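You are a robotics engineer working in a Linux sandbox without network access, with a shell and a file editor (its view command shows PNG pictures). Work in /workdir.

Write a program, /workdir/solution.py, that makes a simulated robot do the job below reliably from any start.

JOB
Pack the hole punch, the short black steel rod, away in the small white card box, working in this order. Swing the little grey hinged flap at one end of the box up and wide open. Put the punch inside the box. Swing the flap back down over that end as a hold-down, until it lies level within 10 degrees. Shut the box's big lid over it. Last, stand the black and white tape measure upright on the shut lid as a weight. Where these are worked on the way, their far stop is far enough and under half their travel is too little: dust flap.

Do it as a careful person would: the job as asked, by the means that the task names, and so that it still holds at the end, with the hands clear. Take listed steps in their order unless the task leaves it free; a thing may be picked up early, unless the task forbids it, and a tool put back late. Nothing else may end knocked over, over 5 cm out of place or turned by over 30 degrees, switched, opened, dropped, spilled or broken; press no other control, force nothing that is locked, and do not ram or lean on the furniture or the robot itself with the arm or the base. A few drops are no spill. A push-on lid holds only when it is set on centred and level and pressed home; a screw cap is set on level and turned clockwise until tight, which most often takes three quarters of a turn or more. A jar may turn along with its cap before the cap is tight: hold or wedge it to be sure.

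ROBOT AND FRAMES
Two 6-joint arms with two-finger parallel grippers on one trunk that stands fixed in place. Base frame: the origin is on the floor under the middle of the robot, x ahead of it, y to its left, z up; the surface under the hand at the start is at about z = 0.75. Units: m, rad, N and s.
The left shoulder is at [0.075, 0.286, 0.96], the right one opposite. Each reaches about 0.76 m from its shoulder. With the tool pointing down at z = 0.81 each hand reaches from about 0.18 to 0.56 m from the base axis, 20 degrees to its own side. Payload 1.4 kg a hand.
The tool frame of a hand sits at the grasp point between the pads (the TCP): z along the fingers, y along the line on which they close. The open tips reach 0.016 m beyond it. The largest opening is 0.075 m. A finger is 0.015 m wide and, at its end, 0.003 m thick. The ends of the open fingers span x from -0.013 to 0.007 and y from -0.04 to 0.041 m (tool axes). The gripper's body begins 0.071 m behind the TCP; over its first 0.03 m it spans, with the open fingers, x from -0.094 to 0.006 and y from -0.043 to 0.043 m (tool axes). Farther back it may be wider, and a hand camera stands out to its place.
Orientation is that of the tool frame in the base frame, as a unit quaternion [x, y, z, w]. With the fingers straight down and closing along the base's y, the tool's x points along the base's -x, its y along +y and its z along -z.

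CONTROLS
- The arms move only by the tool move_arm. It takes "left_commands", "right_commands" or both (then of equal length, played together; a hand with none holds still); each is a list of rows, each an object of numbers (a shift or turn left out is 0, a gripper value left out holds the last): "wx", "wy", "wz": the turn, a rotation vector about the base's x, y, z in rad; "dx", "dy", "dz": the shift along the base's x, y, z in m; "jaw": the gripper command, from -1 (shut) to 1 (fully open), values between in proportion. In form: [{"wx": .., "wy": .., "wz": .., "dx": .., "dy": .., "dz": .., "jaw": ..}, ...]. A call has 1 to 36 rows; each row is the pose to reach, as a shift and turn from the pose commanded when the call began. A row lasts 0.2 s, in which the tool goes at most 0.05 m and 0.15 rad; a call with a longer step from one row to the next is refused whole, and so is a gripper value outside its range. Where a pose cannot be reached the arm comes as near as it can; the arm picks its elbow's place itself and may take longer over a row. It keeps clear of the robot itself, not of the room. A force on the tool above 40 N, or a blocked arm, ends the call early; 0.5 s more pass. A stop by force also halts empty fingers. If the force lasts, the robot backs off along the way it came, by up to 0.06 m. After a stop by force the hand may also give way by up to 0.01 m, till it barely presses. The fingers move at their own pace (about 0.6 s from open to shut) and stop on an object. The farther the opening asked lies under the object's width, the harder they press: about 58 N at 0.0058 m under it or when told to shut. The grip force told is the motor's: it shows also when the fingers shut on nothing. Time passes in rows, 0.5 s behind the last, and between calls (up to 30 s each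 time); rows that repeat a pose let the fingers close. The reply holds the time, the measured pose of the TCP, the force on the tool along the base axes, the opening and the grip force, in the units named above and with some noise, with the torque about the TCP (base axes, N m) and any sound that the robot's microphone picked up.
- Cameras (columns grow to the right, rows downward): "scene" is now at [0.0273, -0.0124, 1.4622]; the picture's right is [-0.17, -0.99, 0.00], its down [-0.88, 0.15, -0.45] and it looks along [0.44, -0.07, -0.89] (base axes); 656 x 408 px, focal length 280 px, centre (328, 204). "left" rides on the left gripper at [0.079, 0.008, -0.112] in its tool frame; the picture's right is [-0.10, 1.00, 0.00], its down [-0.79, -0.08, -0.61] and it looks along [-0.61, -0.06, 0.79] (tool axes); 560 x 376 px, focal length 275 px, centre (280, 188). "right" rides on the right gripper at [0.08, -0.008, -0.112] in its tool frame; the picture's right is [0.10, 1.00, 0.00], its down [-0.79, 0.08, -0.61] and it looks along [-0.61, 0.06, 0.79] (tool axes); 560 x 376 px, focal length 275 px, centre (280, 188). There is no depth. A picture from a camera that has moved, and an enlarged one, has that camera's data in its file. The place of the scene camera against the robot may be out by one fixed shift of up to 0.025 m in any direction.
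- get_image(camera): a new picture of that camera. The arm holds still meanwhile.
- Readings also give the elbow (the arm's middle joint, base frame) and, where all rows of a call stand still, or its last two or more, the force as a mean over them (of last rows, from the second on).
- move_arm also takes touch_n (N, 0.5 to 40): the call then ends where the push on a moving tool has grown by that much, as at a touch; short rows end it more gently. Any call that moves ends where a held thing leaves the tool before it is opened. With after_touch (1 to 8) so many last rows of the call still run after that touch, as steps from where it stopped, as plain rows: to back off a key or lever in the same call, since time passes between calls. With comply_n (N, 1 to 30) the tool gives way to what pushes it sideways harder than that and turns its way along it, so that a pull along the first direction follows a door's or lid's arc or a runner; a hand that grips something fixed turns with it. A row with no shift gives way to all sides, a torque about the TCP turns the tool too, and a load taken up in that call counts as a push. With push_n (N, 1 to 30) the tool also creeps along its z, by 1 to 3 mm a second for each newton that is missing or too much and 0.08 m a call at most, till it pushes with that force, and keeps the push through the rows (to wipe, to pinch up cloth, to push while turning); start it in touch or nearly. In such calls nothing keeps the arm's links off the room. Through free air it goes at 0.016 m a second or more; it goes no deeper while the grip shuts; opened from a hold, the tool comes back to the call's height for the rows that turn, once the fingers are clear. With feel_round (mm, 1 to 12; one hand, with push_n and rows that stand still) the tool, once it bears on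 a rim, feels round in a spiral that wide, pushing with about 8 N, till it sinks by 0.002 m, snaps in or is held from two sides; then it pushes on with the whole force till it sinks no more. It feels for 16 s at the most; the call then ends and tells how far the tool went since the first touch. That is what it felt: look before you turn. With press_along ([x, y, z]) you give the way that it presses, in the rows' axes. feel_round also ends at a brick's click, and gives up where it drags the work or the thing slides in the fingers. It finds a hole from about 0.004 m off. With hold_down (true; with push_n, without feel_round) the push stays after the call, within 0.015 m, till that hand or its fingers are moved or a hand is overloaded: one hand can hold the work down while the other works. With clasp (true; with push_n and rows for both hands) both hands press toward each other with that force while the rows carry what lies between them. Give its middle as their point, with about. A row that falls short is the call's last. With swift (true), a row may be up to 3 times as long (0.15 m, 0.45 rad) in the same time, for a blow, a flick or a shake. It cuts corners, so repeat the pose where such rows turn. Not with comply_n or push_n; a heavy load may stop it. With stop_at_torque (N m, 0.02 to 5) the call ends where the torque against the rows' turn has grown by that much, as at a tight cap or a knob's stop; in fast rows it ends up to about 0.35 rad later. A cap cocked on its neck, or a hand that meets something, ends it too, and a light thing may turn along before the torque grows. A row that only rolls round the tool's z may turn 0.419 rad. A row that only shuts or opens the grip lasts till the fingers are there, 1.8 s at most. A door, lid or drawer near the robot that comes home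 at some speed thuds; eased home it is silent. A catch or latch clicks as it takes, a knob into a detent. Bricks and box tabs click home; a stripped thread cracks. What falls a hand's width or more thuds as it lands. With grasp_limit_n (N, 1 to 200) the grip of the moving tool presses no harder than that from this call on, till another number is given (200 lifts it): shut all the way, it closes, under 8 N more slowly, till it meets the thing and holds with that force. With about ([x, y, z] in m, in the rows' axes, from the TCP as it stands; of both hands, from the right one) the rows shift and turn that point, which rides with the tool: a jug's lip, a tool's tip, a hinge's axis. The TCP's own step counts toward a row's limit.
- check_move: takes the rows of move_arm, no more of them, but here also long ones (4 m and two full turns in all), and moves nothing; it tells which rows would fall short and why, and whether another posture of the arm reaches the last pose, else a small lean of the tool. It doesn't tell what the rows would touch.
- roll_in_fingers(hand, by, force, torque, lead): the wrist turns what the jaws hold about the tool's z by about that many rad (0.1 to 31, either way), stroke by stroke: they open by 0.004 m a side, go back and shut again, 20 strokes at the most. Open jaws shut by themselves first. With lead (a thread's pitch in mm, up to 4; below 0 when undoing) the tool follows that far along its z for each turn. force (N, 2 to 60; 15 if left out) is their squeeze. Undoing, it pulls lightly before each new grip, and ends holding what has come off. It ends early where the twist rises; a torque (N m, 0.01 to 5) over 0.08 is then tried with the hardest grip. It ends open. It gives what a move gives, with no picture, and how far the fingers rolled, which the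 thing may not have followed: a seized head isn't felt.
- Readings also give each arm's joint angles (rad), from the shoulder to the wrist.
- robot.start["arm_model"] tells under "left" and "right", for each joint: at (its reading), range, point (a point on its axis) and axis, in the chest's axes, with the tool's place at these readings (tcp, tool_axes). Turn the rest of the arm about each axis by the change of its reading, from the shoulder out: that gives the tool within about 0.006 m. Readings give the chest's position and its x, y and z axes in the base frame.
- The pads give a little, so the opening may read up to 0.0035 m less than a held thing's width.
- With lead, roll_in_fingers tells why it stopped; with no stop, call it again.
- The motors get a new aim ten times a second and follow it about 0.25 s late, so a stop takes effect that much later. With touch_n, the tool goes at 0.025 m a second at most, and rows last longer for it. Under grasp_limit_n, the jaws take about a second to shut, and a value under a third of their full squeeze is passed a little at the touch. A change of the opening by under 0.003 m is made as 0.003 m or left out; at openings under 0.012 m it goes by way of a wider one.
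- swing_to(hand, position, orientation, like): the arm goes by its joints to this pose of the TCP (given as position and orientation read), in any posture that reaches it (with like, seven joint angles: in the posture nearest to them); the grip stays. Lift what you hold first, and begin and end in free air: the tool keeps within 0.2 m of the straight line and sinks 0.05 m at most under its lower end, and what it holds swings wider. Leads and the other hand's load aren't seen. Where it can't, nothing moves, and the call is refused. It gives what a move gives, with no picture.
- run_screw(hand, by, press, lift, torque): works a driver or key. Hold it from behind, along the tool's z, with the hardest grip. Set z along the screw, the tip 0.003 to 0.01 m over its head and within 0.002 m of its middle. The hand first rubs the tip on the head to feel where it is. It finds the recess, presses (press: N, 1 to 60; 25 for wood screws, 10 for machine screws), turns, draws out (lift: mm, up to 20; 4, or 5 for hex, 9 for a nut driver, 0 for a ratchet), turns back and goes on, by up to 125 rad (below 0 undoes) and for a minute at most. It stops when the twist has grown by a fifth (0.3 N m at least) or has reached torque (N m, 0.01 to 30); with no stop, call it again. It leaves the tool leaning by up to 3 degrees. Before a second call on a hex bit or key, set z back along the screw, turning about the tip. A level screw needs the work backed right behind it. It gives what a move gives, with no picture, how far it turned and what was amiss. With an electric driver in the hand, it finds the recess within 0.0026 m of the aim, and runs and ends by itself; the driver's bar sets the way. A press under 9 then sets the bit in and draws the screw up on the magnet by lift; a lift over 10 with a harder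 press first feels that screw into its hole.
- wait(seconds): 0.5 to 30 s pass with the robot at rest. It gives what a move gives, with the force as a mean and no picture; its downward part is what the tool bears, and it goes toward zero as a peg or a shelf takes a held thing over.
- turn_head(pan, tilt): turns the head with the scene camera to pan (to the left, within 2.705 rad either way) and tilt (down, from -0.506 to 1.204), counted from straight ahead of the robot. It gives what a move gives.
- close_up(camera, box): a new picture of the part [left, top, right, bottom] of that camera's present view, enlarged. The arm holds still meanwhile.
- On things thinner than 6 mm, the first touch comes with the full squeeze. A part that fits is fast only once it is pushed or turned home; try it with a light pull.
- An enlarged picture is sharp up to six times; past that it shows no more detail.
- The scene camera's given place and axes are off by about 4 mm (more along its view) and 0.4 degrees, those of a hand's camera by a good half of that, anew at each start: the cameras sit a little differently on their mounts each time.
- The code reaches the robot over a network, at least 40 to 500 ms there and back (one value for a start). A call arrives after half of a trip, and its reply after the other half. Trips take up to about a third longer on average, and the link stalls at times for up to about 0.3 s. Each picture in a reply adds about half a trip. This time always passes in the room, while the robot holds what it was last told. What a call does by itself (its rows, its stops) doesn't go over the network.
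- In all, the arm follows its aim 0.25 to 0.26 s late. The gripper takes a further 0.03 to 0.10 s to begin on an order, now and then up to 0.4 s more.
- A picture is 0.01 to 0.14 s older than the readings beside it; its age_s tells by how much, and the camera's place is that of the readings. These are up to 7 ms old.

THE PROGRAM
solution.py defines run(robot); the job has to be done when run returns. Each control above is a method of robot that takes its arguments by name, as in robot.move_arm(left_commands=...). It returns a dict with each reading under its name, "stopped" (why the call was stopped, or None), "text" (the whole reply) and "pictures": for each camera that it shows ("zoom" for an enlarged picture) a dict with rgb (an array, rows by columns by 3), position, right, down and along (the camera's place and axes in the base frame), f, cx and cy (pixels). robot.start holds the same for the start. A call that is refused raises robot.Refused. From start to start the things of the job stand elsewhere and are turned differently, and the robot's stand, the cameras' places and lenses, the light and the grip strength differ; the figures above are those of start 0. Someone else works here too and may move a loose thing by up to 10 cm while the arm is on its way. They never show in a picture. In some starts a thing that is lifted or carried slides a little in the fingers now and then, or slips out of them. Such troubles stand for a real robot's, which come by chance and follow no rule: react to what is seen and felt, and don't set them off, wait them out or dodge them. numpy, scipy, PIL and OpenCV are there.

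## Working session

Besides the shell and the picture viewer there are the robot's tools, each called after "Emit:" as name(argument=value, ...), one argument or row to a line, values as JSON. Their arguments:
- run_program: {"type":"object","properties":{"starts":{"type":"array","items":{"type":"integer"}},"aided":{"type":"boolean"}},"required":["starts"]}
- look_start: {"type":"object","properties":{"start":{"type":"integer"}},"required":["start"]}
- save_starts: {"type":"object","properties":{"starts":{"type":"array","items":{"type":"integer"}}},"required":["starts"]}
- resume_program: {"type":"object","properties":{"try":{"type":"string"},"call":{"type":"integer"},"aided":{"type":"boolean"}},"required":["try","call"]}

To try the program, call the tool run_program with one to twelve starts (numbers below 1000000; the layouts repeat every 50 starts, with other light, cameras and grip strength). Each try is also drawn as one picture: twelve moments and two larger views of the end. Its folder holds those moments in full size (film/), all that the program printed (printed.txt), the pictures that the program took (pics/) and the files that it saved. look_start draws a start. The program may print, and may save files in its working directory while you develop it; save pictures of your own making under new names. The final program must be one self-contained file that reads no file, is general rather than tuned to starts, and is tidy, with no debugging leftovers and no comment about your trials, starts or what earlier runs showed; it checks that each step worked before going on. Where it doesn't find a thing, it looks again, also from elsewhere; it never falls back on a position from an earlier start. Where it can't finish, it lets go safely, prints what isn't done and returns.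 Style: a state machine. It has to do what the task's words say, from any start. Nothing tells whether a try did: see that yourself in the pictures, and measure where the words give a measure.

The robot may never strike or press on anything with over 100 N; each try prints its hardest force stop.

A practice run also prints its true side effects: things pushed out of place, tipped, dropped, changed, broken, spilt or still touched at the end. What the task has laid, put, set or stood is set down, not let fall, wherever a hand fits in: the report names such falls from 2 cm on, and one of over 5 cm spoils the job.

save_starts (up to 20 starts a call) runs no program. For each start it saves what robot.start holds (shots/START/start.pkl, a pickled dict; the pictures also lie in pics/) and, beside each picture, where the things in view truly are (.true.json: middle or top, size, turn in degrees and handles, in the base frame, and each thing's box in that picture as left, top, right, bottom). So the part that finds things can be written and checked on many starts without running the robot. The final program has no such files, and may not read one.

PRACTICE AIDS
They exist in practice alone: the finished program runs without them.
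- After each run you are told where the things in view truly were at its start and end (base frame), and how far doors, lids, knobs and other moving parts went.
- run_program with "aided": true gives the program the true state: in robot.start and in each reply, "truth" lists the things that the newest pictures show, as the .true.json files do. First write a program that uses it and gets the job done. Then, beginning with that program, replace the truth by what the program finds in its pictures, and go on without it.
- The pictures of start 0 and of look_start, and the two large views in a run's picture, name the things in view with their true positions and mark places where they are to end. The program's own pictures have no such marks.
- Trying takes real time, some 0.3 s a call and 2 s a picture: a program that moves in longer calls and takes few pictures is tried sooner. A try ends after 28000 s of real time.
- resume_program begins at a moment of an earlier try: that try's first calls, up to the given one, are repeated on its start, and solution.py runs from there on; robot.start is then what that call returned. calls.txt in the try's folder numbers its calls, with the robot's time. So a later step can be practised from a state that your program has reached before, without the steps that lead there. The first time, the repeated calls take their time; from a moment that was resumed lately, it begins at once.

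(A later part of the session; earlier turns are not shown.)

```bash
cd /workdir && cat src/h_job.py
```

```text
# ------------------------------------------------------------------ the job

class State(Enum):
    START = auto()
    CHECK = auto()
    RAISE_FLAP = auto()
    OPEN_FLAP = auto()
    TAKE_PUNCH = auto()
    LAY_PUNCH = auto()
    LOOK_INSIDE = auto()
    CLOSE_FLAP = auto()
    SHUT_LID = auto()
    TAKE_TAPE = auto()
    STAND_TAPE = auto()
    RECOVER = auto()
    GIVE_UP = auto()
    END = auto()


STEPS = ("swing the flap wide open", "put the punch in the box", "swing the flap back down", "shut the lid",
         "stand the tape measure on the lid")


class Job:
    """The state machine.  Each state has a method of its name, which gives the next state."""

    def __init__(self, robot):
        link = Link(robot)
        self.arms = [Arm(link, "left", Pose(pointing(50, 10), (0.19, 0.48, 1.02))),
                     Arm(link, "right", Pose(pointing(-10, 10), (0.21, -0.35, 1.03)))]
        self.scene = Scene(Head(link), self.arms)
        self.tries = Counter()
        self.steps_done = 0
        self.carrier = self.hold = self.taken_from = None

    def run(self):
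        state = State.START
        while state is not State.END:
            self.tries[state] += 1
            if self.tries[state] > (24 if state in (State.CHECK, State.RECOVER) else 5):
                state = State.GIVE_UP
            print(' STATE', state.name)
            try:
                state = getattr(self, state.name.lower())()
            except Setback as setback:
                print(f"{state.name}: {setback}")
                state = State.RECOVER

    def start(self):
        state = self.check()
        self.scene.find_tape(handled=False, thorough=False)
        return state

    def check(self):
        """With the hands clear, see how things stand and choose the first step that is still open."""
        scene = self.scene
        for arm in self.arms:
            arm.park()
        scene.find_box()
        if self.steps_done < 2:
            if scene.flap is None:
                return State.GIVE_UP
            if scene.flap < (118 if self.tries[State.OPEN_FLAP] < 3 else 90):
                return State.RAISE_FLAP if scene.flap < 40 else State.OPEN_FLAP
            self.steps_done = 1
            return State.TAKE_PUNCH
        if scene.flap is not None and scene.flap > 5:
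            return State.CLOSE_FLAP
        self.steps_done = 3
        if scene.lid > (2 if self.tries[State.SHUT_LID] < 2 else 6):
            return State.SHUT_LID
        self.steps_done = 4
        scene.find_tape(handled=self.tries[State.TAKE_TAPE] > 0, thorough=True)
        return State.END if scene.tape_stands_on_lid else State.TAKE_TAPE

    def reach(self, choice, model, pose, distance):
        """Bring the chosen hand, by way of a look from some distance, to the beginning of its way."""
        arm, way = feasible(choice)
        print('  way', arm.side, round(choice.merit, 2), round(way.cost, 2))
        hover, middle = way.path[0], pose.p + min(model.centre[2], 0.035) * Z
        outlook = Pose(hover.R, middle - hover.R @ (0.04 - 0.35 * distance, 0, distance))
        arm.travel(arm.within_reach(outlook, middle), way.gap)
        arm.close_in(model, pose, hover, self.scene.obstacles())
        return arm, way.path

    def reach_box(self, ways, obstacles):
        return self.reach(rank(self.arms, ways, obstacles, 0.008), self.scene.box_model, self.scene.box, 0.14)

    def raise_flap(self):
        arm, path = self.reach_box(hooking_ways(self.scene.box), self.scene.obstacles(with_flap=False))
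        arm.follow(path[1:], CREEP)
        return State.CHECK

    def open_flap(self):
        scene = self.scene
        arm, path = self.reach_box(turning_ways(scene.box, scene.flap, (130, 112, 95)), scene.obstacles(with_flap=False))
        arm.follow(path[1:2], CREEP)
        arm.set_gap(0.004)
        arm.follow(path[2:-1], 0.05)
        arm.set_gap(0.02)
        arm.follow(path[-1:])
        return State.CHECK

    def reach_load(self, model, pose, holds, taking_ways, obstacles, distance):
        """Reach for a thing with the hand and the hold that serve best both to take it and to put it down."""
        options = [(rank([arm], taking_ways(hold), obstacles), rank([arm], self.putting_ways(hold), obstacles), hold)
                   for hold, arm in product(holds, self.arms)]
        taking, _, self.hold = max(options, key=lambda option: np.ceil(10 * min(option[0].merit, option[1].merit)))
        self.carrier, self.taken_from = self.reach(taking, model, pose, distance)
        return self.carrier, self.taken_from

    def putting_ways(self, hold):
        scene = self.scene
        if self.steps_done < 2:
            return punch_laying_ways(scene.box, hold)
        spot = scene.tape.p if scene.tape.p[2] < TABLE_Z + RIM else scene.box(LID_TOP * Z)
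        return tape_setting_ways(scene.box, spot, TAPES[scene.tape_model], hold)

    def take_punch(self):
        scene = self.scene
        scene.find_punch(thorough=self.tries[State.LOOK_INSIDE] > 0)
        if not scene.punch:
            return State.LOOK_INSIDE
        arm, (hover, grip) = self.reach_load(PUNCH, scene.punch, PUNCH_LEANS, partial(punch_taking_ways, scene.punch),
                                             scene.obstacles(), 0.09)
        arm.lower(grip)
        arm.set_gap(0.0)
        if not 0.005 < arm.gap < 0.018:
            raise Setback("the fingers did not close on the punch")
        arm.load = (grip.inverse() @ scene.punch)(PUNCH.corners)
        arm.follow([hover])
        return State.LAY_PUNCH

    def lay_punch(self):
        scene = self.scene
        arm, way = feasible(rank([self.carrier], self.putting_ways(self.hold), scene.obstacles()))
        hover, _, rest = way.path
        outlook = arm.within_reach(Pose(hover.R @ turn(Y, self.hold - 5), hover.p + 0.035 * Z))
        arm.travel(outlook, obstacles=scene.obstacles())
        arm.close_in(scene.box_model, scene.box, hover, scene.obstacles())
        arm.lower(rest)
        arm.load = None
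        arm.set_gap(way.gap)
        arm.follow([hover, outlook])
        if punch_lies_in(arm.look(), scene.box_model, scene.box):
            self.steps_done = 2
        return State.CHECK

    def look_inside(self):
        scene = self.scene
        arm, way = feasible(rank(self.arms, peering_ways(scene.box), scene.obstacles(), 0.03))
        arm.travel(way.path[0], way.gap)
        arm.align(scene.box_model, scene.box, FIRST_SIGHT)
        if punch_lies_in(arm.look(), scene.box_model, scene.box):
            self.steps_done = 2
        return State.CHECK

    def close_flap(self):
        scene = self.scene
        arm, path = self.reach_box(flap_sweeping_ways(scene.box, scene.flap), scene.obstacles(with_flap=False))
        arm.follow(path[1:-1], CREEP)
        arm.follow(path[-1:])
        return State.CHECK

    def shut_lid(self):
        scene = self.scene
        arm, path = self.reach_box(lid_sweeping_ways(scene.box, scene.lid), scene.tape_points())
        arm.follow(path[1:-1], 0.04)
        arm.follow(path[-1:])
        return State.CHECK

    def take_tape(self):
        scene = self.scene
        if not scene.tape:
            raise Setback("the tape measure is not to be seen")
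        standing = scene.tape_model is STANDING_TAPE
        ways = partial(tape_taking_ways if standing else toppled_taking_ways, scene.tape @ TAPES[scene.tape_model])
        arm, path = self.reach_load(scene.tape_model, scene.tape, tape_grips(standing), ways, scene.box_points(), 0.12)
        grip = path[-1]
        arm.follow(path[1:], CAREFUL if standing else CREEP)
        arm.settle(grip, 0.003 if standing else 0.02)
        arm.set_gap(0.0)
        if abs(arm.gap - (TAPE_THICKNESS if standing else TAPE_LENGTH)) > 0.005:
            raise Setback("the fingers did not close on the tape measure")
        arm.load = self.hold.inverse()(STANDING_TAPE.corners)
        arm.follow([grip.shifted(0.03 * Z)])
        arm.settle(grip.shifted(0.03 * Z), 0.008)
        return State.STAND_TAPE

    def stand_tape(self):
        scene = self.scene
        arm, way = feasible(rank([self.carrier], self.putting_ways(self.hold), scene.box_points()))
        print('  way', arm.side, round(way.cost, 2), round(way.cost, 2))
        hover, rest = way.path
        tape = rest @ self.hold.inverse()
        arm.travel(hover.shifted(0.01 * Z), obstacles=scene.box_points())
        if tape.p[2] > TABLE_Z + RIM:
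            arm.close_in(scene.box_model, scene.box, hover, scene.box_points())
        arm.lower(rest)
        arm.load = None
        arm.set_gap(way.gap)
        arm.follow([rest.shifted(0.033 * tape.R @ Z + 0.02 * Z)])
        return State.CHECK

    def recover(self):
        arm = self.carrier
        if arm and arm.holding:
            arm.travel(self.taken_from[0].shifted(0.02 * Z), obstacles=self.scene.box_points())
            self.scene.find_box()
            return State.LAY_PUNCH if self.steps_done < 2 else State.STAND_TAPE
        for arm in self.arms:
            arm.load = None
            if arm.aim.p[2] < SAFE_Z:
                arm.set_gap(arm.gap + 0.015)
        return State.CHECK

    def give_up(self):
        """Put back what is held, draw the hands clear and tell what is left to do."""
        for arm in self.arms:
            with suppress(Setback):
                if arm.holding:
                    hover, *_, grip = self.taken_from
                    arm.travel(hover)
                    arm.lower(grip)
            with suppress(Setback):
                arm.load = None
                arm.set_gap(arm.gap + 0.02)
                arm.park()
        print("Not done:", "; ".join(STEPS[self.steps_done:]))
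        return State.END


def run(robot):
    Job(robot).run()
```

```bash
cd /workdir && cat src/g_ways.py
```

```text
# ------------------------------------------------------------------ ways to do each step

# A path of tool poses, the first of them hovering clear of the work; the fingers' gap; how little it is liked.
Way = namedtuple("Way", "path gap cost load", defaults=[()])
Choice = namedtuple("Choice", "merit arm way")
PUNCH_LEANS, TAPE_LEANS = (20, 30, 12, 40), (10, 0, 20, -10, 30, -20, 40)
TOPPLED_LEANS = (57, -45, 64, -38, -55, 75, -70, -90, 90, -105, -125)


def rank(arms, ways, obstacles, wanted=0.012):
    """The arm and way with the most room: from the joints' ends, from the obstacles and from the table."""
    best = Choice(-np.inf, None, None)
    for way in sorted(ways, key=lambda way: way.cost):
        leeways = [min(arm.linkage.leeway(pose) for pose in way.path) for arm in arms]
        merit = min(max(leeways) / 0.16, 1)
        if merit - way.cost * abs(merit) > best.merit:
            bulk = Bulk(way.gap, *way.load)
            body = bulk.corners[bulk.corners[:, 2] < 0]
            room = min(min(bulk.clearance(pose, obstacles, wanted), pose(body)[:, 2].min() - TABLE_Z - 0.005)
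                       for pose in way.path)
            merit = min(merit, room / wanted)
            merit -= way.cost * abs(merit)
            if merit > best.merit:
                best = Choice(merit, arms[np.argmax(leeways)], way)
    return best


def feasible(choice):
    if choice.merit <= 0:
        raise Setback("no hand has a clear way to the work")
    return choice.arm, choice.way


def hooking_ways(box):
    """One finger of the open hand dips into the box, goes under the flap's edge and rises."""
    track = [(0.015, RIM + 0.022), (0.022, RIM + 0.005), (0.036, RIM - 0.022), (0.053, RIM - 0.022),
             (0.056, RIM + 0.045)]
    holds = [(80, 40, -40), (95, 30, -40), (65, 50, -40), (65, 40, -40), (110, 30, -40), (50, 60, -35),
             (95, 40, -35), (125, 30, -45)]
    for (k, hold), y in product(enumerate(holds), (0.01, 0, -0.01)):
        path = [box @ fingertips(pointing(*hold), (x, y, z), WIDEST / 2 + 0.0015) for x, z in track]
        yield Way(path, WIDEST, 0.04 * k + 3 * (0.01 - y))


def turning_ways(box, start, ends):
    """The fingers go either side of the raised flap and turn with it about its hinge, to one of some angles."""
    for (k, end), lean, y in product(enumerate(ends), (40, 48, 32, 56), (0.008, -0.004)):
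        track = [(start, 0.052), (start, 0.013)] + [(angle, 0.013) for angle in np.linspace(start, end, 7)[1:]]
        path = [box @ flap_frame(angle) @ fingertips(pointing(90, lean, -90), (-out, y, 0))
                for angle, out in track + [(end - 4 * np.sign(end - start), 0.052)]]
        yield Way(path, 0.03, 0.25 * k + abs(lean - 42) / 100 + 3 * (0.008 - y))


def flap_sweeping_ways(box, start):
    """The shut fingers come behind the flap, push it level till it is upright, and sweep it down on its stop."""
    places = [flap_frame(angle)((-0.019 / np.sin(np.radians(max(angle, 90))), 0.005, 0.004))
              for angle in np.linspace(start, -22, 10)]
    behind = places[0] + (0.016 * X if start > 50 else 0.012 * Z)
    places = [behind + 0.025 * Z, behind, *places, places[-1] + 0.05 * Z]
    for heading, lean, sway in product((90, 70, 110, 50, 130), (40, 30, 50, 60), (30, 15, 0, -15, -30)):
        best_sway = 30 if start > 100 else 0
        yield Way([box @ fingertips(pointing(heading, lean, sway), place) for place in places], 0.0,
                  abs(heading - 90) / 200 + abs(lean - 40) / 200 + abs(sway - best_sway) / 100)


def lid_sweeping_ways(box, start):
    """The shut fingers come down behind the lid and sweep it round until it lies on the rim.

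    They close in on the hinge as they go, so that their friction holds the light box down.
    Where they lean over the lid's fold or lip, their shank pushes that instead.
    """
    angles = np.linspace(start, -4, 10)
    overlaps = np.interp(angles, (0, 70, 110), (0.030, 0.022, 0.010))
    frames = [(lid_frame(angle), lip_frame(angle), overlap) for angle, overlap in zip(angles, overlaps)]
    bulk, points = Bulk(0.0), box_points(None, start)
    for ahead in range(-30, min(160 - start, 50) + 1, 10):
        _, back, up = turn(X, ahead).T
        places = [max(lid((overlap - LID_LENGTH) * Y), lip.p - overlap * up,
                      lip(-LIP_LENGTH * Y) - (overlap + LIP_LENGTH) * up, key=back.dot) for lid, lip, overlap in frames]
        behind = places[0] + 0.026 * (back if start > 50 else Z)
        places = [behind + 0.05 * up, behind, *places, places[-1] + 0.05 * Z]
        for heading, sway, x in product(range(30, 151, 30), range(-45, 46, 15), (0, 0.035, -0.035)):
            R = turn(X, ahead) @ turn(Y, sway) @ pointing(heading)
            path = [fingertips(R, place + x * X) for place in places]
            if bulk.clearance(path[1], points, 0.012) > 0.01:
                yield Way([box @ pose for pose in path], 0.0,
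                          abs(heading - 90) / 500 + abs(ahead - 8) / 120 + abs(sway) / 200 + 6 * abs(x))


def punch_taking_ways(punch, lean):
    """The fingers come down either side of the punch's middle, to the surface that it lies on."""
    for heading, sway, gap in product((0, 180), (0, 7, -7), (0.04, 0.026)):
        grip = punch @ fingertips(pointing(heading, lean, sway), (-0.003, 0, 0.002 - PUNCH_RADIUS))
        yield Way([grip.shifted(0.025 * Z), grip], gap, abs(sway) / 20 + 10 * (0.04 - gap) + heading / 9000)


def punch_laying_ways(box, lean):
    """The punch goes down about level and lengthwise in the middle of the box."""
    load = fingertips(pointing(0, lean), -0.003 * Z).inverse()(block((-0.05, 0.05), (-0.007, 0.007), (-0.005, 0.005)))
    for heading, slant, pitch, sway, y in product((180, 0), range(-30, 31, 10), (0, 12, -12), range(-42, 43, 7),
                                                  (0, 0.01, -0.01)):
        rest = box @ fingertips(pointing(heading + slant, lean + pitch, sway),
                                (0.003 if heading else -0.003, y, FLOOR + 0.003 + 0.0008 * abs(pitch)))
        yield Way([rest.shifted(up * Z) for up in (RIM + 0.02, RIM - 0.008, 0)], 0.02,
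                  abs(slant) / 150 + abs(pitch) / 40 + abs(sway) / 250 + 5 * abs(y) + (0 if heading else 0.08), [load])


def peering_ways(box):
    """The hand's camera looks into the open box, as steeply as it can."""
    for heading, slope, glance in product(range(0, 360, 20), range(0, 37, 6), (20, 10)):
        R, place = pointing(heading, slope - glance), turn(Z, heading) @ turn(Y, -slope) @ (0.28 * Z)
        yield Way([box @ Pose(R, place - R @ LENS)], WIDEST, slope / 60 + (20 - glance) / 40)


def tape_grips(standing):
    """Tool poses in the tape measure's frame: across its sides if it stands, else across its ends."""
    if standing:
        return [Pose(pointing(heading, lean), HUB + 0.008 * Z) for lean, heading in product(TAPE_LEANS, (0, 180))]
    turns = [pointing(heading, lean) for lean, heading in product(TOPPLED_LEANS, (90, 270))]
    return [Pose(R, HUB - 0.006 * R[:, 2]) for R in turns]


def tape_taking_ways(tape, grip):
    """The fingers come down over the standing tape measure's flat sides."""
    for gap, sway in product((WIDEST, 0.06), (0, 8, -8, 16, -16)):
        hold = tape @ Pose(turn(X, sway) @ grip.R, grip.p)
        yield Way([hold.shifted(0.06 * Z), hold], gap, abs(sway) / 25 + 10 * (WIDEST - gap))


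def toppled_taking_ways(tape, grip):
    """The open hand barely spans the lying tape measure: one finger goes down first and nudges it, then the other."""
    hold = tape @ grip
    for side in (1, -1):
        outward, tip = side * hold.R[:, 1], hold((0, side * WIDEST / 2, TIP))
        path = []
        for tilt, out, up in ((14, 0.005, 0.042), (14, 0.005, 0.018), (14, -0.007, 0.018), (0, -0.012, 0.012), (0, -0.012, 0)):
            R = turn(np.cross(Z, outward), tilt)
            path.append(Pose(R @ hold.R, tip + R @ (hold.p - tip) + out * outward + up * Z))
        yield Way(path, WIDEST, 0)


def tape_setting_ways(box, spot, rest, grip):
    """The tape measure is stood on the lid; failing that, it is stood on a spot, or laid there with its top nearer."""
    for yaw in range(0, 360, 15):
        stood, laid = upright(yaw, spot), upright(yaw, spot) @ rest
        for tape, cost in ((upright(yaw, box(LID_TOP * Z)), 0), (stood, 0.5), (laid, 0.8 + 0.15 * laid.R[0, 2])):
            hold = tape @ grip
            yield Way([hold.shifted(0.025 * Z), hold], WIDEST, cost + 0.02 * (1 - hold.R[1, 1]))
```

```bash
cd /workdir && cat src/a_geom.py src/b_models.py
```

```text
"""Pack the hole punch into the card box and weigh its lid down with the tape measure.

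A state machine (class Job) works through the steps.  Things are found by fitting
polygon models to edges in the pictures: the head camera tells where they are and
whether a step has worked, and a hand's camera tells where they truly lie against
that hand's fingers just before it touches them.  Units are metres and radians,
except where a name or a comment says degrees.
"""
from collections import Counter, namedtuple
from contextlib import suppress
from enum import Enum, auto
from functools import lru_cache, partial
from itertools import product

import cv2
import numpy as np
from scipy.spatial import cKDTree
from scipy.spatial.transform import Rotation

TABLE_Z = 0.75
X, Y, Z = np.eye(3)


# ------------------------------------------------------------------ geometry

def unit(v):
    return v / np.maximum(np.linalg.norm(v, axis=-1, keepdims=True), 1e-12)


def from_rotvec(v):
    return Rotation.from_rotvec(v).as_matrix()


def to_rotvec(matrix):
    return Rotation.from_matrix(matrix).as_rotvec()


def turn(axis, degrees):
    return from_rotvec(np.radians(degrees) * axis)


def wrap(degrees, period=360.0):
    return (degrees + period / 2) % period - period / 2


class Pose:
    """A rigid placement: rotation matrix R and position p."""

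    def __init__(self, R, p):
        self.R, self.p = np.array(R, float), np.array(p, float)

    def __call__(self, points):
        return np.asarray(points) @ self.R.T + self.p

    def __matmul__(self, other):
        return Pose(self.R @ other.R, self(other.p))

    def inverse(self):
        return Pose(self.R.T, -self.p @ self.R)

    def shifted(self, shift):
        return Pose(self.R, self.p + shift)

    def towards(self, other, part):
        return Pose(from_rotvec(part * to_rotvec(other.R @ self.R.T)) @ self.R,
                    self.p + part * (other.p - self.p))

    def apart(self, other):
        """Distance and angle to another pose."""
        return np.linalg.norm(other.p - self.p), np.linalg.norm(to_rotvec(other.R @ self.R.T))

    @property
    def yaw(self):
        """Heading of the x axis in degrees."""
        return np.degrees(np.arctan2(self.R[1, 0], self.R[0, 0]))

    @property
    def tilt(self):
        """Lean of the z axis in degrees."""
        return np.degrees(np.arccos(np.clip(self.R[2, 2], -1, 1)))


def upright(yaw, position):
    return Pose(turn(Z, yaw), position)


# ------------------------------------------------------------------ models of the things

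# Surface tones, and the kind of picture edge that lies between two of them
# (the first of a pair is the brighter or the warmer one).
GROUND, PRINT, CASE, STEEL, BURR, OUTSIDE, INSIDE, FLAP, WHITE, LIP = range(10)
BRIGHT, WARM, FAINT, RIDGE, SEAM = range(5)
EDGE_KINDS = {**dict.fromkeys(product((OUTSIDE, INSIDE, FLAP, WHITE, LIP), (GROUND, PRINT, CASE, STEEL)), BRIGHT),
              **dict.fromkeys(product((CASE, STEEL), (GROUND,)), WARM),
              **dict.fromkeys(product((OUTSIDE, INSIDE, WHITE, LIP), (FLAP,)), FAINT),
              **dict.fromkeys(product((WHITE, LIP), (OUTSIDE, INSIDE)), SEAM),
              (GROUND, BURR): BRIGHT, (WHITE, LIP): SEAM, (OUTSIDE, INSIDE): RIDGE}


class Contour:
    """Points on a model's visible edges, with the edges' directions and kinds."""

    def __init__(self, points, tangents, kinds, tones):
        self.points, self.tangents, self.kinds, self.tones = points, tangents, kinds, tones

    def __getitem__(self, chosen):
        return Contour(self.points[chosen], self.tangents[chosen], self.kinds[chosen], self.tones[chosen])

    def __len__(self):
        return len(self.kinds)

    def beside(self, *tones):
        return self[np.isin(self.tones, tones).any(axis=1)]


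class Model:
    """Convex flat faces, each given as (corners, tone) or (corners, front tone, back tone)."""

    def __init__(self, faces, spacing):
        polygons = [np.array(face[0], float) for face in faces]
        self.tones = np.array([(face[1], face[-1]) for face in faces])
        self.normals = np.array([unit(np.cross(p[1] - p[0], p[2] - p[1])) for p in polygons])
        self.offsets = np.array([n @ p[0] for n, p in zip(self.normals, polygons)])
        sizes = [len(p) for p in polygons]
        self.first_side = np.cumsum([0] + sizes[:-1])
        self.face_of_side = np.repeat(np.arange(len(faces)), sizes)
        self.corners = np.vstack(polygons)
        ends = np.vstack([np.roll(p, -1, axis=0) for p in polygons])
        self.inward = np.cross(self.normals[self.face_of_side], ends - self.corners)
        self.inward_offsets = np.sum(self.inward * self.corners, axis=1)
        self.centre = (self.corners.min(axis=0) + self.corners.max(axis=0)) / 2
        self.radius = np.linalg.norm(self.corners - self.centre, axis=1).max()
        _, single = np.unique(np.round(self.corners + ends, 5), axis=0, return_index=True)
        points, tangents = [], []
        for a, b in zip(self.corners[single], ends[single]):
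            count = max(1, round(np.linalg.norm(b - a) / spacing))
            points.extend(a + (b - a) * (k + 0.5) / count for k in range(count))
            tangents.extend([unit(b - a)] * count)
        self.points, self.tangents = np.array(points), np.array(tangents)
        self.remembered = {}

    def tones_seen(self, eye, targets):
        """The tone that the eye sees in the direction of each target."""
        rays = targets - eye
        facing = rays @ self.normals.T
        depth = (self.offsets - self.normals @ eye) / np.where(np.abs(facing) < 1e-9, 1e-9, facing)
        inset = depth[:, self.face_of_side] * (rays @ self.inward.T) + (self.inward @ eye - self.inward_offsets)
        hit = np.logical_and.reduceat(inset >= 0, self.first_side, axis=1) & (depth > 0)
        nearest = np.where(hit, depth, np.inf).argmin(axis=1)
        back = (facing[np.arange(len(rays)), nearest] > 0).astype(int)
        return np.where(hit.any(axis=1), self.tones[nearest, back], GROUND)

    def contour(self, eye):
        """The edges seen from eye (model frame), less those of slivers, directed by their brighter side."""
        across = 0.0003 * unit(np.cross(self.points - eye, self.tangents))
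        left, right = self.tones_seen(eye, self.points + across), self.tones_seen(eye, self.points - across)
        kinds, signs = np.full(len(left), -1), np.ones(len(left))
        for (high, low), kind in EDGE_KINDS.items():
            reverse = (left == low) & (right == high)
            kinds[((left == high) & (right == low)) | reverse] = kind
            signs[reverse] = -1
        edges = np.flatnonzero(kinds >= 0)
        for side, tones in ((4, left), (-4, right)):
            edges = edges[self.tones_seen(eye, self.points[edges] + side * across[edges]) == tones[edges]]
        return Contour(self.points, self.tangents * signs[:, None], kinds, np.c_[left, right])[edges]

    def rough_contour(self, eye):
        """A thinned contour of the strong edges, shared between nearby viewpoints."""
        way = eye - self.centre
        key = (*np.round(unit(way) * 9).astype(int), round(2 * np.log(np.linalg.norm(way))))
        if key not in self.remembered:
            contour = self.contour(eye)
            contour = contour[contour.kinds <= WARM]
            self.remembered[key] = contour[::max(1, len(contour) // 70)]
        return self.remembered[key]


# The box's frame: origin under its middle, x towards the flap's end, y towards the lid's hinge.
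HALF_LENGTH, HALF_WIDTH, RIM = 0.070, 0.045, 0.062
FLOOR, LID_TOP = 0.003, 0.065
FLAP_LENGTH, LID_LENGTH = 0.032, 0.0903
LIP_LENGTH, LIP_BEND = 0.020, 35.5
# The tape measure's frame: origin under its middle, y across its flat sides.
TAPE_LENGTH, TAPE_THICKNESS, HUB = 0.072, 0.032, 0.0318 * Z
# The punch's frame: origin in its middle, x towards its point.
PUNCH_LENGTH, PUNCH_RADIUS = 0.095, 0.0055


def flap_frame(degrees):
    """At the flap's hinge; the flap lies along -x."""
    return Pose(turn(Y, degrees), (HALF_LENGTH, 0, RIM))


def lid_frame(degrees):
    """At the lid's hinge; the lid lies along -y."""
    return Pose(turn(X, -degrees), (0, HALF_WIDTH, RIM))


def lip_frame(degrees):
    """At the fold along the lid's free edge; the lip lies along -y."""
    return lid_frame(degrees) @ Pose(turn(X, LIP_BEND), (0, -LID_LENGTH, 0))


def box_faces(flap, lid):
    """The box with its flap and lid at these angles (degrees); None leaves the part out."""
    a, b = HALF_LENGTH, HALF_WIDTH
    foot = np.array([(a, b, 0), (-a, b, 0), (-a, -b, 0), (a, -b, 0)])
    faces = [(foot, INSIDE)]
    for p, q in zip(foot, np.roll(foot, -1, axis=0)):
        faces.append(([p, q, q + RIM * Z, p + RIM * Z], OUTSIDE, INSIDE))
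    faces.append(([(-a - 0.0002, y, z) for y, z in
                   ((-0.031, 0.014), (0.031, 0.014), (0.031, 0.046), (-0.031, 0.046))], PRINT))
    if flap is not None:
        outline = [(0, -0.041, 0), (0, 0.041, 0), (-FLAP_LENGTH, 0.0375, 0), (-FLAP_LENGTH, -0.029, 0)]
        faces.append((flap_frame(flap)(outline), FLAP))
    if lid is not None:
        outline = [(a, 0, 0), (-a, 0, 0), (-a, -LID_LENGTH, 0), (a, -LID_LENGTH, 0)]
        faces.append((lid_frame(lid)(outline), WHITE))
        half = [(0.068, 0, 0), (0.067, -0.6 * LIP_LENGTH, 0), (0.060, -LIP_LENGTH, 0)]
        faces.append((lip_frame(lid)(half + [(-x, y, z) for x, y, z in half[::-1]]), LIP))
    return faces


@lru_cache(maxsize=None)
def box_model(flap, lid):
    return Model(box_faces(flap, lid), 0.004)


def moved(faces, pose):
    return [(pose(corners), *tones) for corners, *tones in faces]


def band(ring, other, tone):
    """The faces that join two rings of corners."""
    return [([ring[k - 1], ring[k], other[k], other[k - 1]], tone) for k in range(len(ring))]


def tape_faces():
    def at(shape, y):
        return [(x, y, z) for x, z in shape]

    def oblong(half_width, low, high):
        return [(-half_width, low), (half_width, low), (half_width, high), (-half_width, high)]

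    radius, half, proud = 0.034, 0.0156, 0.0188
    outline = [(radius * np.cos(t), HUB[2] + radius * np.sin(t)) for t in np.linspace(0, np.pi, 11)]
    outline += [(-0.034, 0), (0.036, 0)]
    disc = [(0.0268 * np.cos(t) - 0.0014, 0.0336 + 0.0268 * np.sin(t)) for t in np.arange(18) * np.pi / 9]
    faces = band(at(outline, half), at(outline, -half), CASE)
    for side in (1, -1):
        faces += [(at(outline, side * half), CASE), (at(disc, side * proud), WHITE)]
        faces += band(at(disc, side * half), at(disc, side * proud), WHITE)
    clip, label = at(oblong(0.011, 0.013, 0.057), proud + 0.0005), at(oblong(0.019, 0.023, 0.044), -proud - 0.0002)
    seat = Pose(turn(Y, 39), HUB)
    button = np.array([(0.010 * np.cos(t), 0.009 * np.sin(t), 0) for t in (np.arange(8) + 0.5) * np.pi / 4])
    top = seat(button + 0.0375 * Z)
    return faces + [(clip, PRINT), (label, PRINT), (top, WHITE)] + band(top, seat(button + 0.032 * Z), WHITE)


def punch_faces():
    def ring(x, radius):
        return [(x, radius * np.cos(t), radius * np.sin(t)) for t in np.arange(10) * np.pi / 5]

    end = PUNCH_LENGTH / 2
    rings = [ring(-end, 0.008), ring(0.003 - end, 0.0088), ring(0.005 - end, 0.005), ring(0.018, 0.005),
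             ring(end - 0.003, 0.002), ring(end, 0.002)]
    faces = [(rings[0], BURR), (rings[-1], WHITE)]
    for near, far, tone in zip(rings, rings[1:], (BURR, BURR, STEEL, STEEL, WHITE)):
        faces += band(near, far, tone)
    return faces


# The tape measure on its foot and on either side: models, each with its pose over the spot under its hub.
RESTS = [upright(0, (0, 0, 0))] + [Pose(R, TAPE_THICKNESS / 2 * Z - R @ HUB) for R in (turn(X, 90), turn(X, -90))]
TAPES = {Model(moved(tape_faces(), rest), 0.004): rest for rest in RESTS}
STANDING_TAPE = next(iter(TAPES))
PUNCH = Model(punch_faces(), 0.003)
```

```bash
cd /workdir && cat src/d_arm.py src/e_motion.py
```

```text
# ------------------------------------------------------------------ the arm and its gripper

WIDEST = 0.075
TIP = 0.016
LENS = (0.08, 0, -0.112)
DOWN = np.diag([-1.0, 1.0, -1.0])
BENDS = slice(1, 4)


class Linkage:
    """Closed-form kinematics of one arm, in the angles heading, shoulder, elbow, pitch, sway and roll."""

    def __init__(self, model, chest):
        used = [0, 1, 3, 4, 5, 6]
        points, axes = np.array(model["point"])[used] + chest, np.array(model["axis"])[used]
        tool = Pose(from_rotvec(to_rotvec(np.transpose(model["tool_axes"]))), np.add(model["tcp"], chest))
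        wrist = points[5] + axes[5] * ((points[4] - points[5]) @ axes[5])
        self.wrist_in_tool = tool.inverse()(wrist)
        self.base = np.r_[points[0, :2], points[1, 2]]
        self.offset = np.linalg.norm(points[1] - self.base)
        self.lengths = np.linalg.norm(np.diff([*points[1:4], wrist], axis=0), axis=1)
        angles = self.angles(tool)
        across = turn(Z, np.degrees(angles[0])) @ Y
        senses = np.sign(np.sum(axes * [Z, across, across, across, np.cross(across, tool.R[:, 2]), tool.R[:, 2]], 1))
        ends = np.array(model["range"])[used] - np.array(model["at"])[used, None]
        self.low, self.high = np.sort(angles[:, None] + senses[:, None] * ends, axis=1).T
        self.low[2] = max(self.low[2], 0.42)  # A nearly straight arm is far from where it is read.

    def angles(self, pose):
        """The posture for a tool pose; beyond reach, the elbow comes out straight."""
        upper, fore, hand = self.lengths
        wrist = pose(self.wrist_in_tool) - self.base
        heading = np.arctan2(wrist[1], wrist[0])
        cos, sin = np.cos(heading), np.sin(heading)
        axes = np.array([[cos, sin, 0], [-sin, cos, 0], [0, 0, 1]]) @ pose.R
        dip = np.arctan2(axes[0, 2], axes[2, 2]) % (2 * np.pi)
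        out = np.hypot(wrist[0], wrist[1]) - self.offset - hand * np.sin(dip)
        up = wrist[2] - hand * np.cos(dip)
        elbow = np.arccos(np.clip((out ** 2 + up ** 2 - upper ** 2 - fore ** 2) / (2 * upper * fore), -1, 1))
        shoulder = np.arctan2(out, up) - np.arctan2(fore * np.sin(elbow), upper + fore * np.cos(elbow))
        return np.array([heading, shoulder, elbow, dip - shoulder - elbow,
                         -np.arcsin(np.clip(axes[1, 2], -1, 1)), np.arctan2(axes[1, 0], axes[1, 1])])

    def pose(self, angles):
        heading, *bends, sway, roll = angles
        dips = np.cumsum(bends)
        plane = from_rotvec(heading * Z)
        wrist = self.base + plane @ (self.offset + self.lengths @ np.sin(dips), 0, self.lengths @ np.cos(dips))
        R = plane @ Rotation.from_euler("YXZ", (dips[-1], sway, roll)).as_matrix()
        return Pose(R, wrist - R @ self.wrist_in_tool)

    def leeway(self, pose, joints=slice(None)):
        """How far the nearest joint is from its end at this pose; negative when out of reach."""
        angles = self.angles(pose)
        room = np.minimum(angles - self.low, self.high - angles)
        return (room * (1, 1, 0.5, 1, 1, 1) - (0, 0.03, 0, 0.03, 0.3, 0.05))[joints].min()


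def pointing(heading, lean=0.0, sway=0.0):
    """Tool orientation: fingers down, camera behind, tipped ahead by lean and to the left by sway (degrees)."""
    return turn(Z, heading) @ turn(X, sway) @ turn(Y, -lean) @ DOWN


def fingertips(R, place, aside=0.0):
    """The tool pose that has the fingers' ends, or the point aside of them along the tool's y, at a place."""
    return Pose(R, place - R @ (0, aside, TIP))


def block(xs, ys, zs):
    return np.array(list(product(xs, ys, zs)), float)


def gripper_parts(gap):
    """Corners of convex pieces that enclose the gripper, in the tool frame."""
    parts = []
    sections = [(TIP, -0.008, 0.003), (-0.014, -0.036, 0.010), (-0.040, -0.064, 0.021),
                (-0.054, -0.094, 0.028), (-0.078, -0.094, 0.029)]
    for side in (1, -1):
        slices = [block((0.007, back), (side * gap / 2, side * (gap / 2 + thick)), (z,)) for z, back, thick in sections]
        parts += [np.vstack(slices[:2]), np.vstack(slices[1:3]), np.vstack(slices[2:])]
    return parts + [block((-0.094, 0.006), (-0.047, 0.047), (-0.068, -0.101)),
                    block((-0.080, -0.008), (-0.036, 0.036), (-0.101, -0.200)),
                    block((-0.020, 0.080), (-0.014, 0.014), (-0.115, -0.130)),
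                    block((0.068, 0.104), (-0.022, 0.022), (-0.104, -0.140))]


class Bulk:
    """The room that a gripper takes up, along with the corners of what it holds (tool frame)."""

    WAYS = np.unique(np.round(unit(np.vstack([[way for way in product(range(-2, 3), repeat=3) if any(way)],
                                              block((0,), (1, -1), (0.23, 0.42))])), 6), axis=0).astype(np.float32)

    def __init__(self, gap, *load):
        parts = gripper_parts(gap) + list(load)
        self.corners = np.vstack(parts)
        self.extents = np.array([(part @ self.WAYS.T).max(axis=0) for part in parts], np.float32)

    def underside(self, tool):
        return tool(self.corners)[:, 2].min()

    def clearance(self, tool, points, enough):
        """Distance to the nearest of some points, up to enough."""
        local = ((points - tool.p) @ tool.R).astype(np.float32)
        near = (local > self.corners.min(axis=0) - enough) & (local < self.corners.max(axis=0) + enough)
        along = self.WAYS @ local[near.all(axis=1)].T
        return min(float((along - extent[:, None]).max(axis=0).min(initial=enough)) for extent in self.extents)


def surface_points(faces, spacing=0.006):
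    """Points along the edges of faces, and sparser ones across them."""
    points = []
    for corners, *_ in faces:
        corners = np.array(corners, float)
        middle = corners.mean(axis=0)
        for scale, step in ((1, spacing), (0.7, 3 * spacing), (0.35, 3 * spacing)):
            ring = middle + scale * (corners - middle)
            for a, b in zip(ring, np.roll(ring, -1, axis=0)):
                points.append(np.linspace(a, b, int(np.linalg.norm(b - a) / step) + 1, endpoint=False))
    return np.vstack(points)


@lru_cache(maxsize=None)
def box_points(flap, lid):
    return surface_points([face for face in box_faces(flap, lid) if face[1] not in (INSIDE, PRINT)])


# ------------------------------------------------------------------ moving and looking

TRAVEL, NEAR, CAREFUL, CREEP = 0.18, 0.12, 0.07, 0.03
SAFE_Z = TABLE_Z + 0.19


class Setback(Exception):
    """A step did not go as planned."""


class Link:
    """The robot, with its newest readings."""

    def __init__(self, robot):
        self.robot, self.readings = robot, robot.start

    def call(self, control, **arguments):
        try:
            reply = getattr(self.robot, control)(**arguments)
        except self.robot.Refused as refusal:
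            raise Setback(f"{control} was refused: {refusal}") from refusal
        if "left_position" in reply:
            self.readings = reply
        return reply


class Arm:
    """One arm.  Poses are true ones: the readings' error, as last seen, is taken out."""

    def __init__(self, link, side, rest):
        self.link, self.side, self.rest = link, side, rest
        start = link.robot.start
        self.linkage = Linkage(start["arm_model"][side], start["chest position"])
        self.command = self.reading
        self.skew, self.shift, self.trim = np.zeros((3, 3))
        self.load, self.largest_error = None, 0.056

    @property
    def holding(self):
        return self.load is not None and self.gap > 0.004

    @property
    def reading(self):
        readings = self.link.readings
        return Pose(Rotation.from_quat(readings[f"{self.side}_orientation"]).as_matrix(),
                    readings[f"{self.side}_position"])

    @property
    def gap(self):
        return self.link.readings[f"{self.side}_finger_gap"]

    @property
    def pose(self):
        return self.corrected(self.reading)

    @property
    def aim(self):
        return self.corrected(self.command.shifted(-self.trim))

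    def plane(self, pose):
        """The axes of the arm's own upright plane, in which its skew stays about the same."""
        return from_rotvec(self.linkage.angles(pose)[0] * Z)

    def corrected(self, pose):
        return Pose(from_rotvec(self.plane(pose) @ self.skew) @ pose.R, pose.p + self.shift)

    def as_command(self, pose):
        return Pose(from_rotvec(-self.plane(pose) @ self.skew) @ pose.R, pose.p - self.shift + self.trim)

    def learn(self, true_pose):
        """Take note of where the tool truly is."""
        self.shift = true_pose.p - self.reading.p
        self.skew = to_rotvec(true_pose.R @ self.reading.R.T) @ self.plane(self.reading)

    def send(self, commands, gap=None, **options):
        """Play commanded poses, one to a row.  Gives the reason if the arm stopped early."""
        for first in range(0, len(commands), 24):
            batch, rows = commands[first:first + 24], []
            for pose in batch:
                change = np.r_[pose.p - self.command.p, to_rotvec(pose.R @ self.command.R.T)]
                rows.append(dict(zip(("dx", "dy", "dz", "wx", "wy", "wz"), change.tolist())))
                if gap is not None:
                    rows[-1]["jaw"] = float(np.clip(2 * gap / WIDEST - 1, -1, 1))
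            reply = self.link.call("move_arm", **{f"{self.side}_commands": rows}, **options)
            reason = reply["stopped"] or next((key for key in reply if "out of reach" in key), None)
            self.command = self.reading if reason else batch[-1]
            if reason:
                self.trim = np.zeros(3)
                return reason
        return None

    def steps(self, path, speed):
        """Rows that pass along a path of true poses at an even speed."""
        poses = [self.command] + [self.within_reach(self.as_command(pose), margin=-0.02) for pose in path]
        lengths = [max(np.divide(a.apart(b), (0.2 * speed, min(0.12, speed)))) + 1e-6 for a, b in zip(poses, poses[1:])]
        marks = np.r_[0, np.cumsum(lengths)]
        places = np.interp(np.linspace(0, marks[-1], int(marks[-1]) + 2)[1:-1], marks, np.arange(len(poses)))
        return [poses[int(k)].towards(poses[int(k) + 1], k % 1) for k in places] + [poses[-1]]

    def follow(self, path, speed=CAREFUL, gap=None):
        reason = self.send(self.steps(path, speed), gap)
        if reason:
            raise Setback(f"the {self.side} arm stopped: {reason}")

    def settle(self, target, within=0.003):
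        """Work off the lag of the soft joints, in free air."""
        for _ in range(3):
            lag = target.p - self.pose.p
            if np.linalg.norm(lag) < within:
                break
            self.trim = np.clip(self.trim + 0.7 * lag, -0.025, 0.025)
            self.follow([target])

    def set_gap(self, gap):
        self.send([self.command] * 4, gap)

    def lower(self, target):
        """Go down step by step to where something should be met, till the soft arm lags; then ease off."""
        least = np.inf
        for height in np.arange(0.02, -0.03, -0.004):
            self.follow([target.shifted(height * Z)], CREEP)
            lag = self.reading.p[2] - self.command.p[2]
            least = min(least, lag)
            print('  lower', round(1000 * height), round(1000 * (self.pose.p[2] - target.p[2]), 1), round(1000 * lag, 1), self.link.readings[f"{self.side}_force"][2])
            if lag > min(least, 0.006) + 0.008:
                break
        self.trim[2] = 0
        self.follow([Pose(target.R, (*target.p[:2], self.pose.p[2]))])

    def within_reach(self, pose, pivot=None, margin=0.1):
        """The pose, tipped outwards about a point (else its TCP) as far as the wrist needs."""
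        pivot = pose.p if pivot is None else pivot
        across, options = self.plane(pose) @ Y, []
        for lean in range(0, 62, 2):
            tip = turn(across, -lean)
            options.append(Pose(tip @ pose.R, pivot + tip @ (pose.p - pivot)))
            if self.linkage.leeway(options[-1], BENDS) > margin:
                break
        return max(options, key=lambda option: self.linkage.leeway(option, BENDS))

    def travel(self, goal, gap=None, obstacles=None):
        """Go to a pose: high above everything on the table, or low and over the given points."""
        bulk = Bulk(self.gap, self.load) if self.holding else Bulk(WIDEST)

        def is_clear(pose):
            if obstacles is None:
                return bulk.underside(pose) > SAFE_Z
            return bulk.underside(pose) > TABLE_Z + 0.02 and bulk.clearance(pose, obstacles, 0.03) > 0.022

        def column(pose):
            poses = [pose]
            while not is_clear(poses[-1]):
                poses.append(self.within_reach(pose.shifted(0.01 * len(poses) * Z)))
            return poses

        up, down = column(self.aim), column(goal)[::-1]
        postures = np.linspace(self.linkage.angles(up[-1]), self.linkage.angles(down[0]), 24)
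        across = [column(self.linkage.pose(angles))[-1] for angles in postures[1:-1]]
        self.follow(up + across + down, TRAVEL if obstacles is None else NEAR, gap)

    def park(self):
        if self.aim.apart(self.rest)[0] > 0.06:
            self.travel(self.rest)
        self.skew, self.shift, self.trim = np.zeros((3, 3))

    def look(self):
        """A picture from the hand's camera, with the gripper and its load left out."""
        view = View.of(self.link.call("get_image", camera=self.side)["pictures"][self.side])
        view.camera = self.pose @ self.reading.inverse() @ view.camera
        for part in gripper_parts(self.gap)[:7] + [self.load] * self.holding:
            view.hide(self.pose(part))
        return view

    def align(self, model, pose, doubt):
        """See a thing whose pose is known, learn from it where the tool truly is, and give the correction."""
        fit = search_near(self.look(), model, pose, doubt)
        print('  align', self.side, (1000 * (fit.pose.p - pose.p)).round(1), np.degrees(to_rotvec(fit.pose.R @ pose.R.T)).round(1), round(fit.score, 2), round(fit.seen, 2), keep=(fit, pose, doubt))
        if fit.score < 0.6 or fit.pose.apart(pose)[0] > self.largest_error:
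            self.largest_error += 0.008
            raise Setback(f"the {self.side} hand does not see the thing where it was")
        before = self.pose
        self.learn(pose @ fit.pose.inverse() @ before)
        return before.apart(self.pose)[0]

    def close_in(self, model, pose, hover, obstacles):
        """Come to a pose over a thing, looking and correcting until the hand sees that it is there."""
        self.align(model, pose, FIRST_SIGHT)
        self.travel(hover, obstacles=obstacles)
        for _ in range(4):
            correction = self.align(model, pose, SECOND_SIGHT)
            self.follow([hover])
            if correction < 0.005:
                self.settle(hover)
                return
        raise Setback(f"the thing under the {self.side} hand is not seen in one place")


class Head:
    """The head camera, turned to the table."""

    def __init__(self, link):
        self.link, self.angles, self.overview, self.height_error = link, None, None, 0.0

    def view_of(self, picture):
        view = View.of(picture)
        view.camera = view.camera.shifted(-self.height_error * Z)
        return view

    def look(self, pan, tilt):
        if (pan, tilt) != self.angles:
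            self.link.call("turn_head", pan=pan, tilt=tilt)
            self.angles = pan, tilt
        self.overview = self.view_of(self.link.call("get_image", camera="scene")["pictures"]["scene"])
        return self.overview

    def close_up(self, point, radius):
        size = np.array(self.overview.grey.shape[::-1])
        half = np.clip(radius * self.overview.f / self.overview.depth(point), 16, size[1] / 2) * size / size[1]
        middle = np.clip(self.overview.pixels(point), half, size - half)
        box = [int(n) for n in np.r_[middle - half, middle + half]]
        return self.view_of(self.link.call("close_up", camera="scene", box=box)["pictures"]["zoom"])
```

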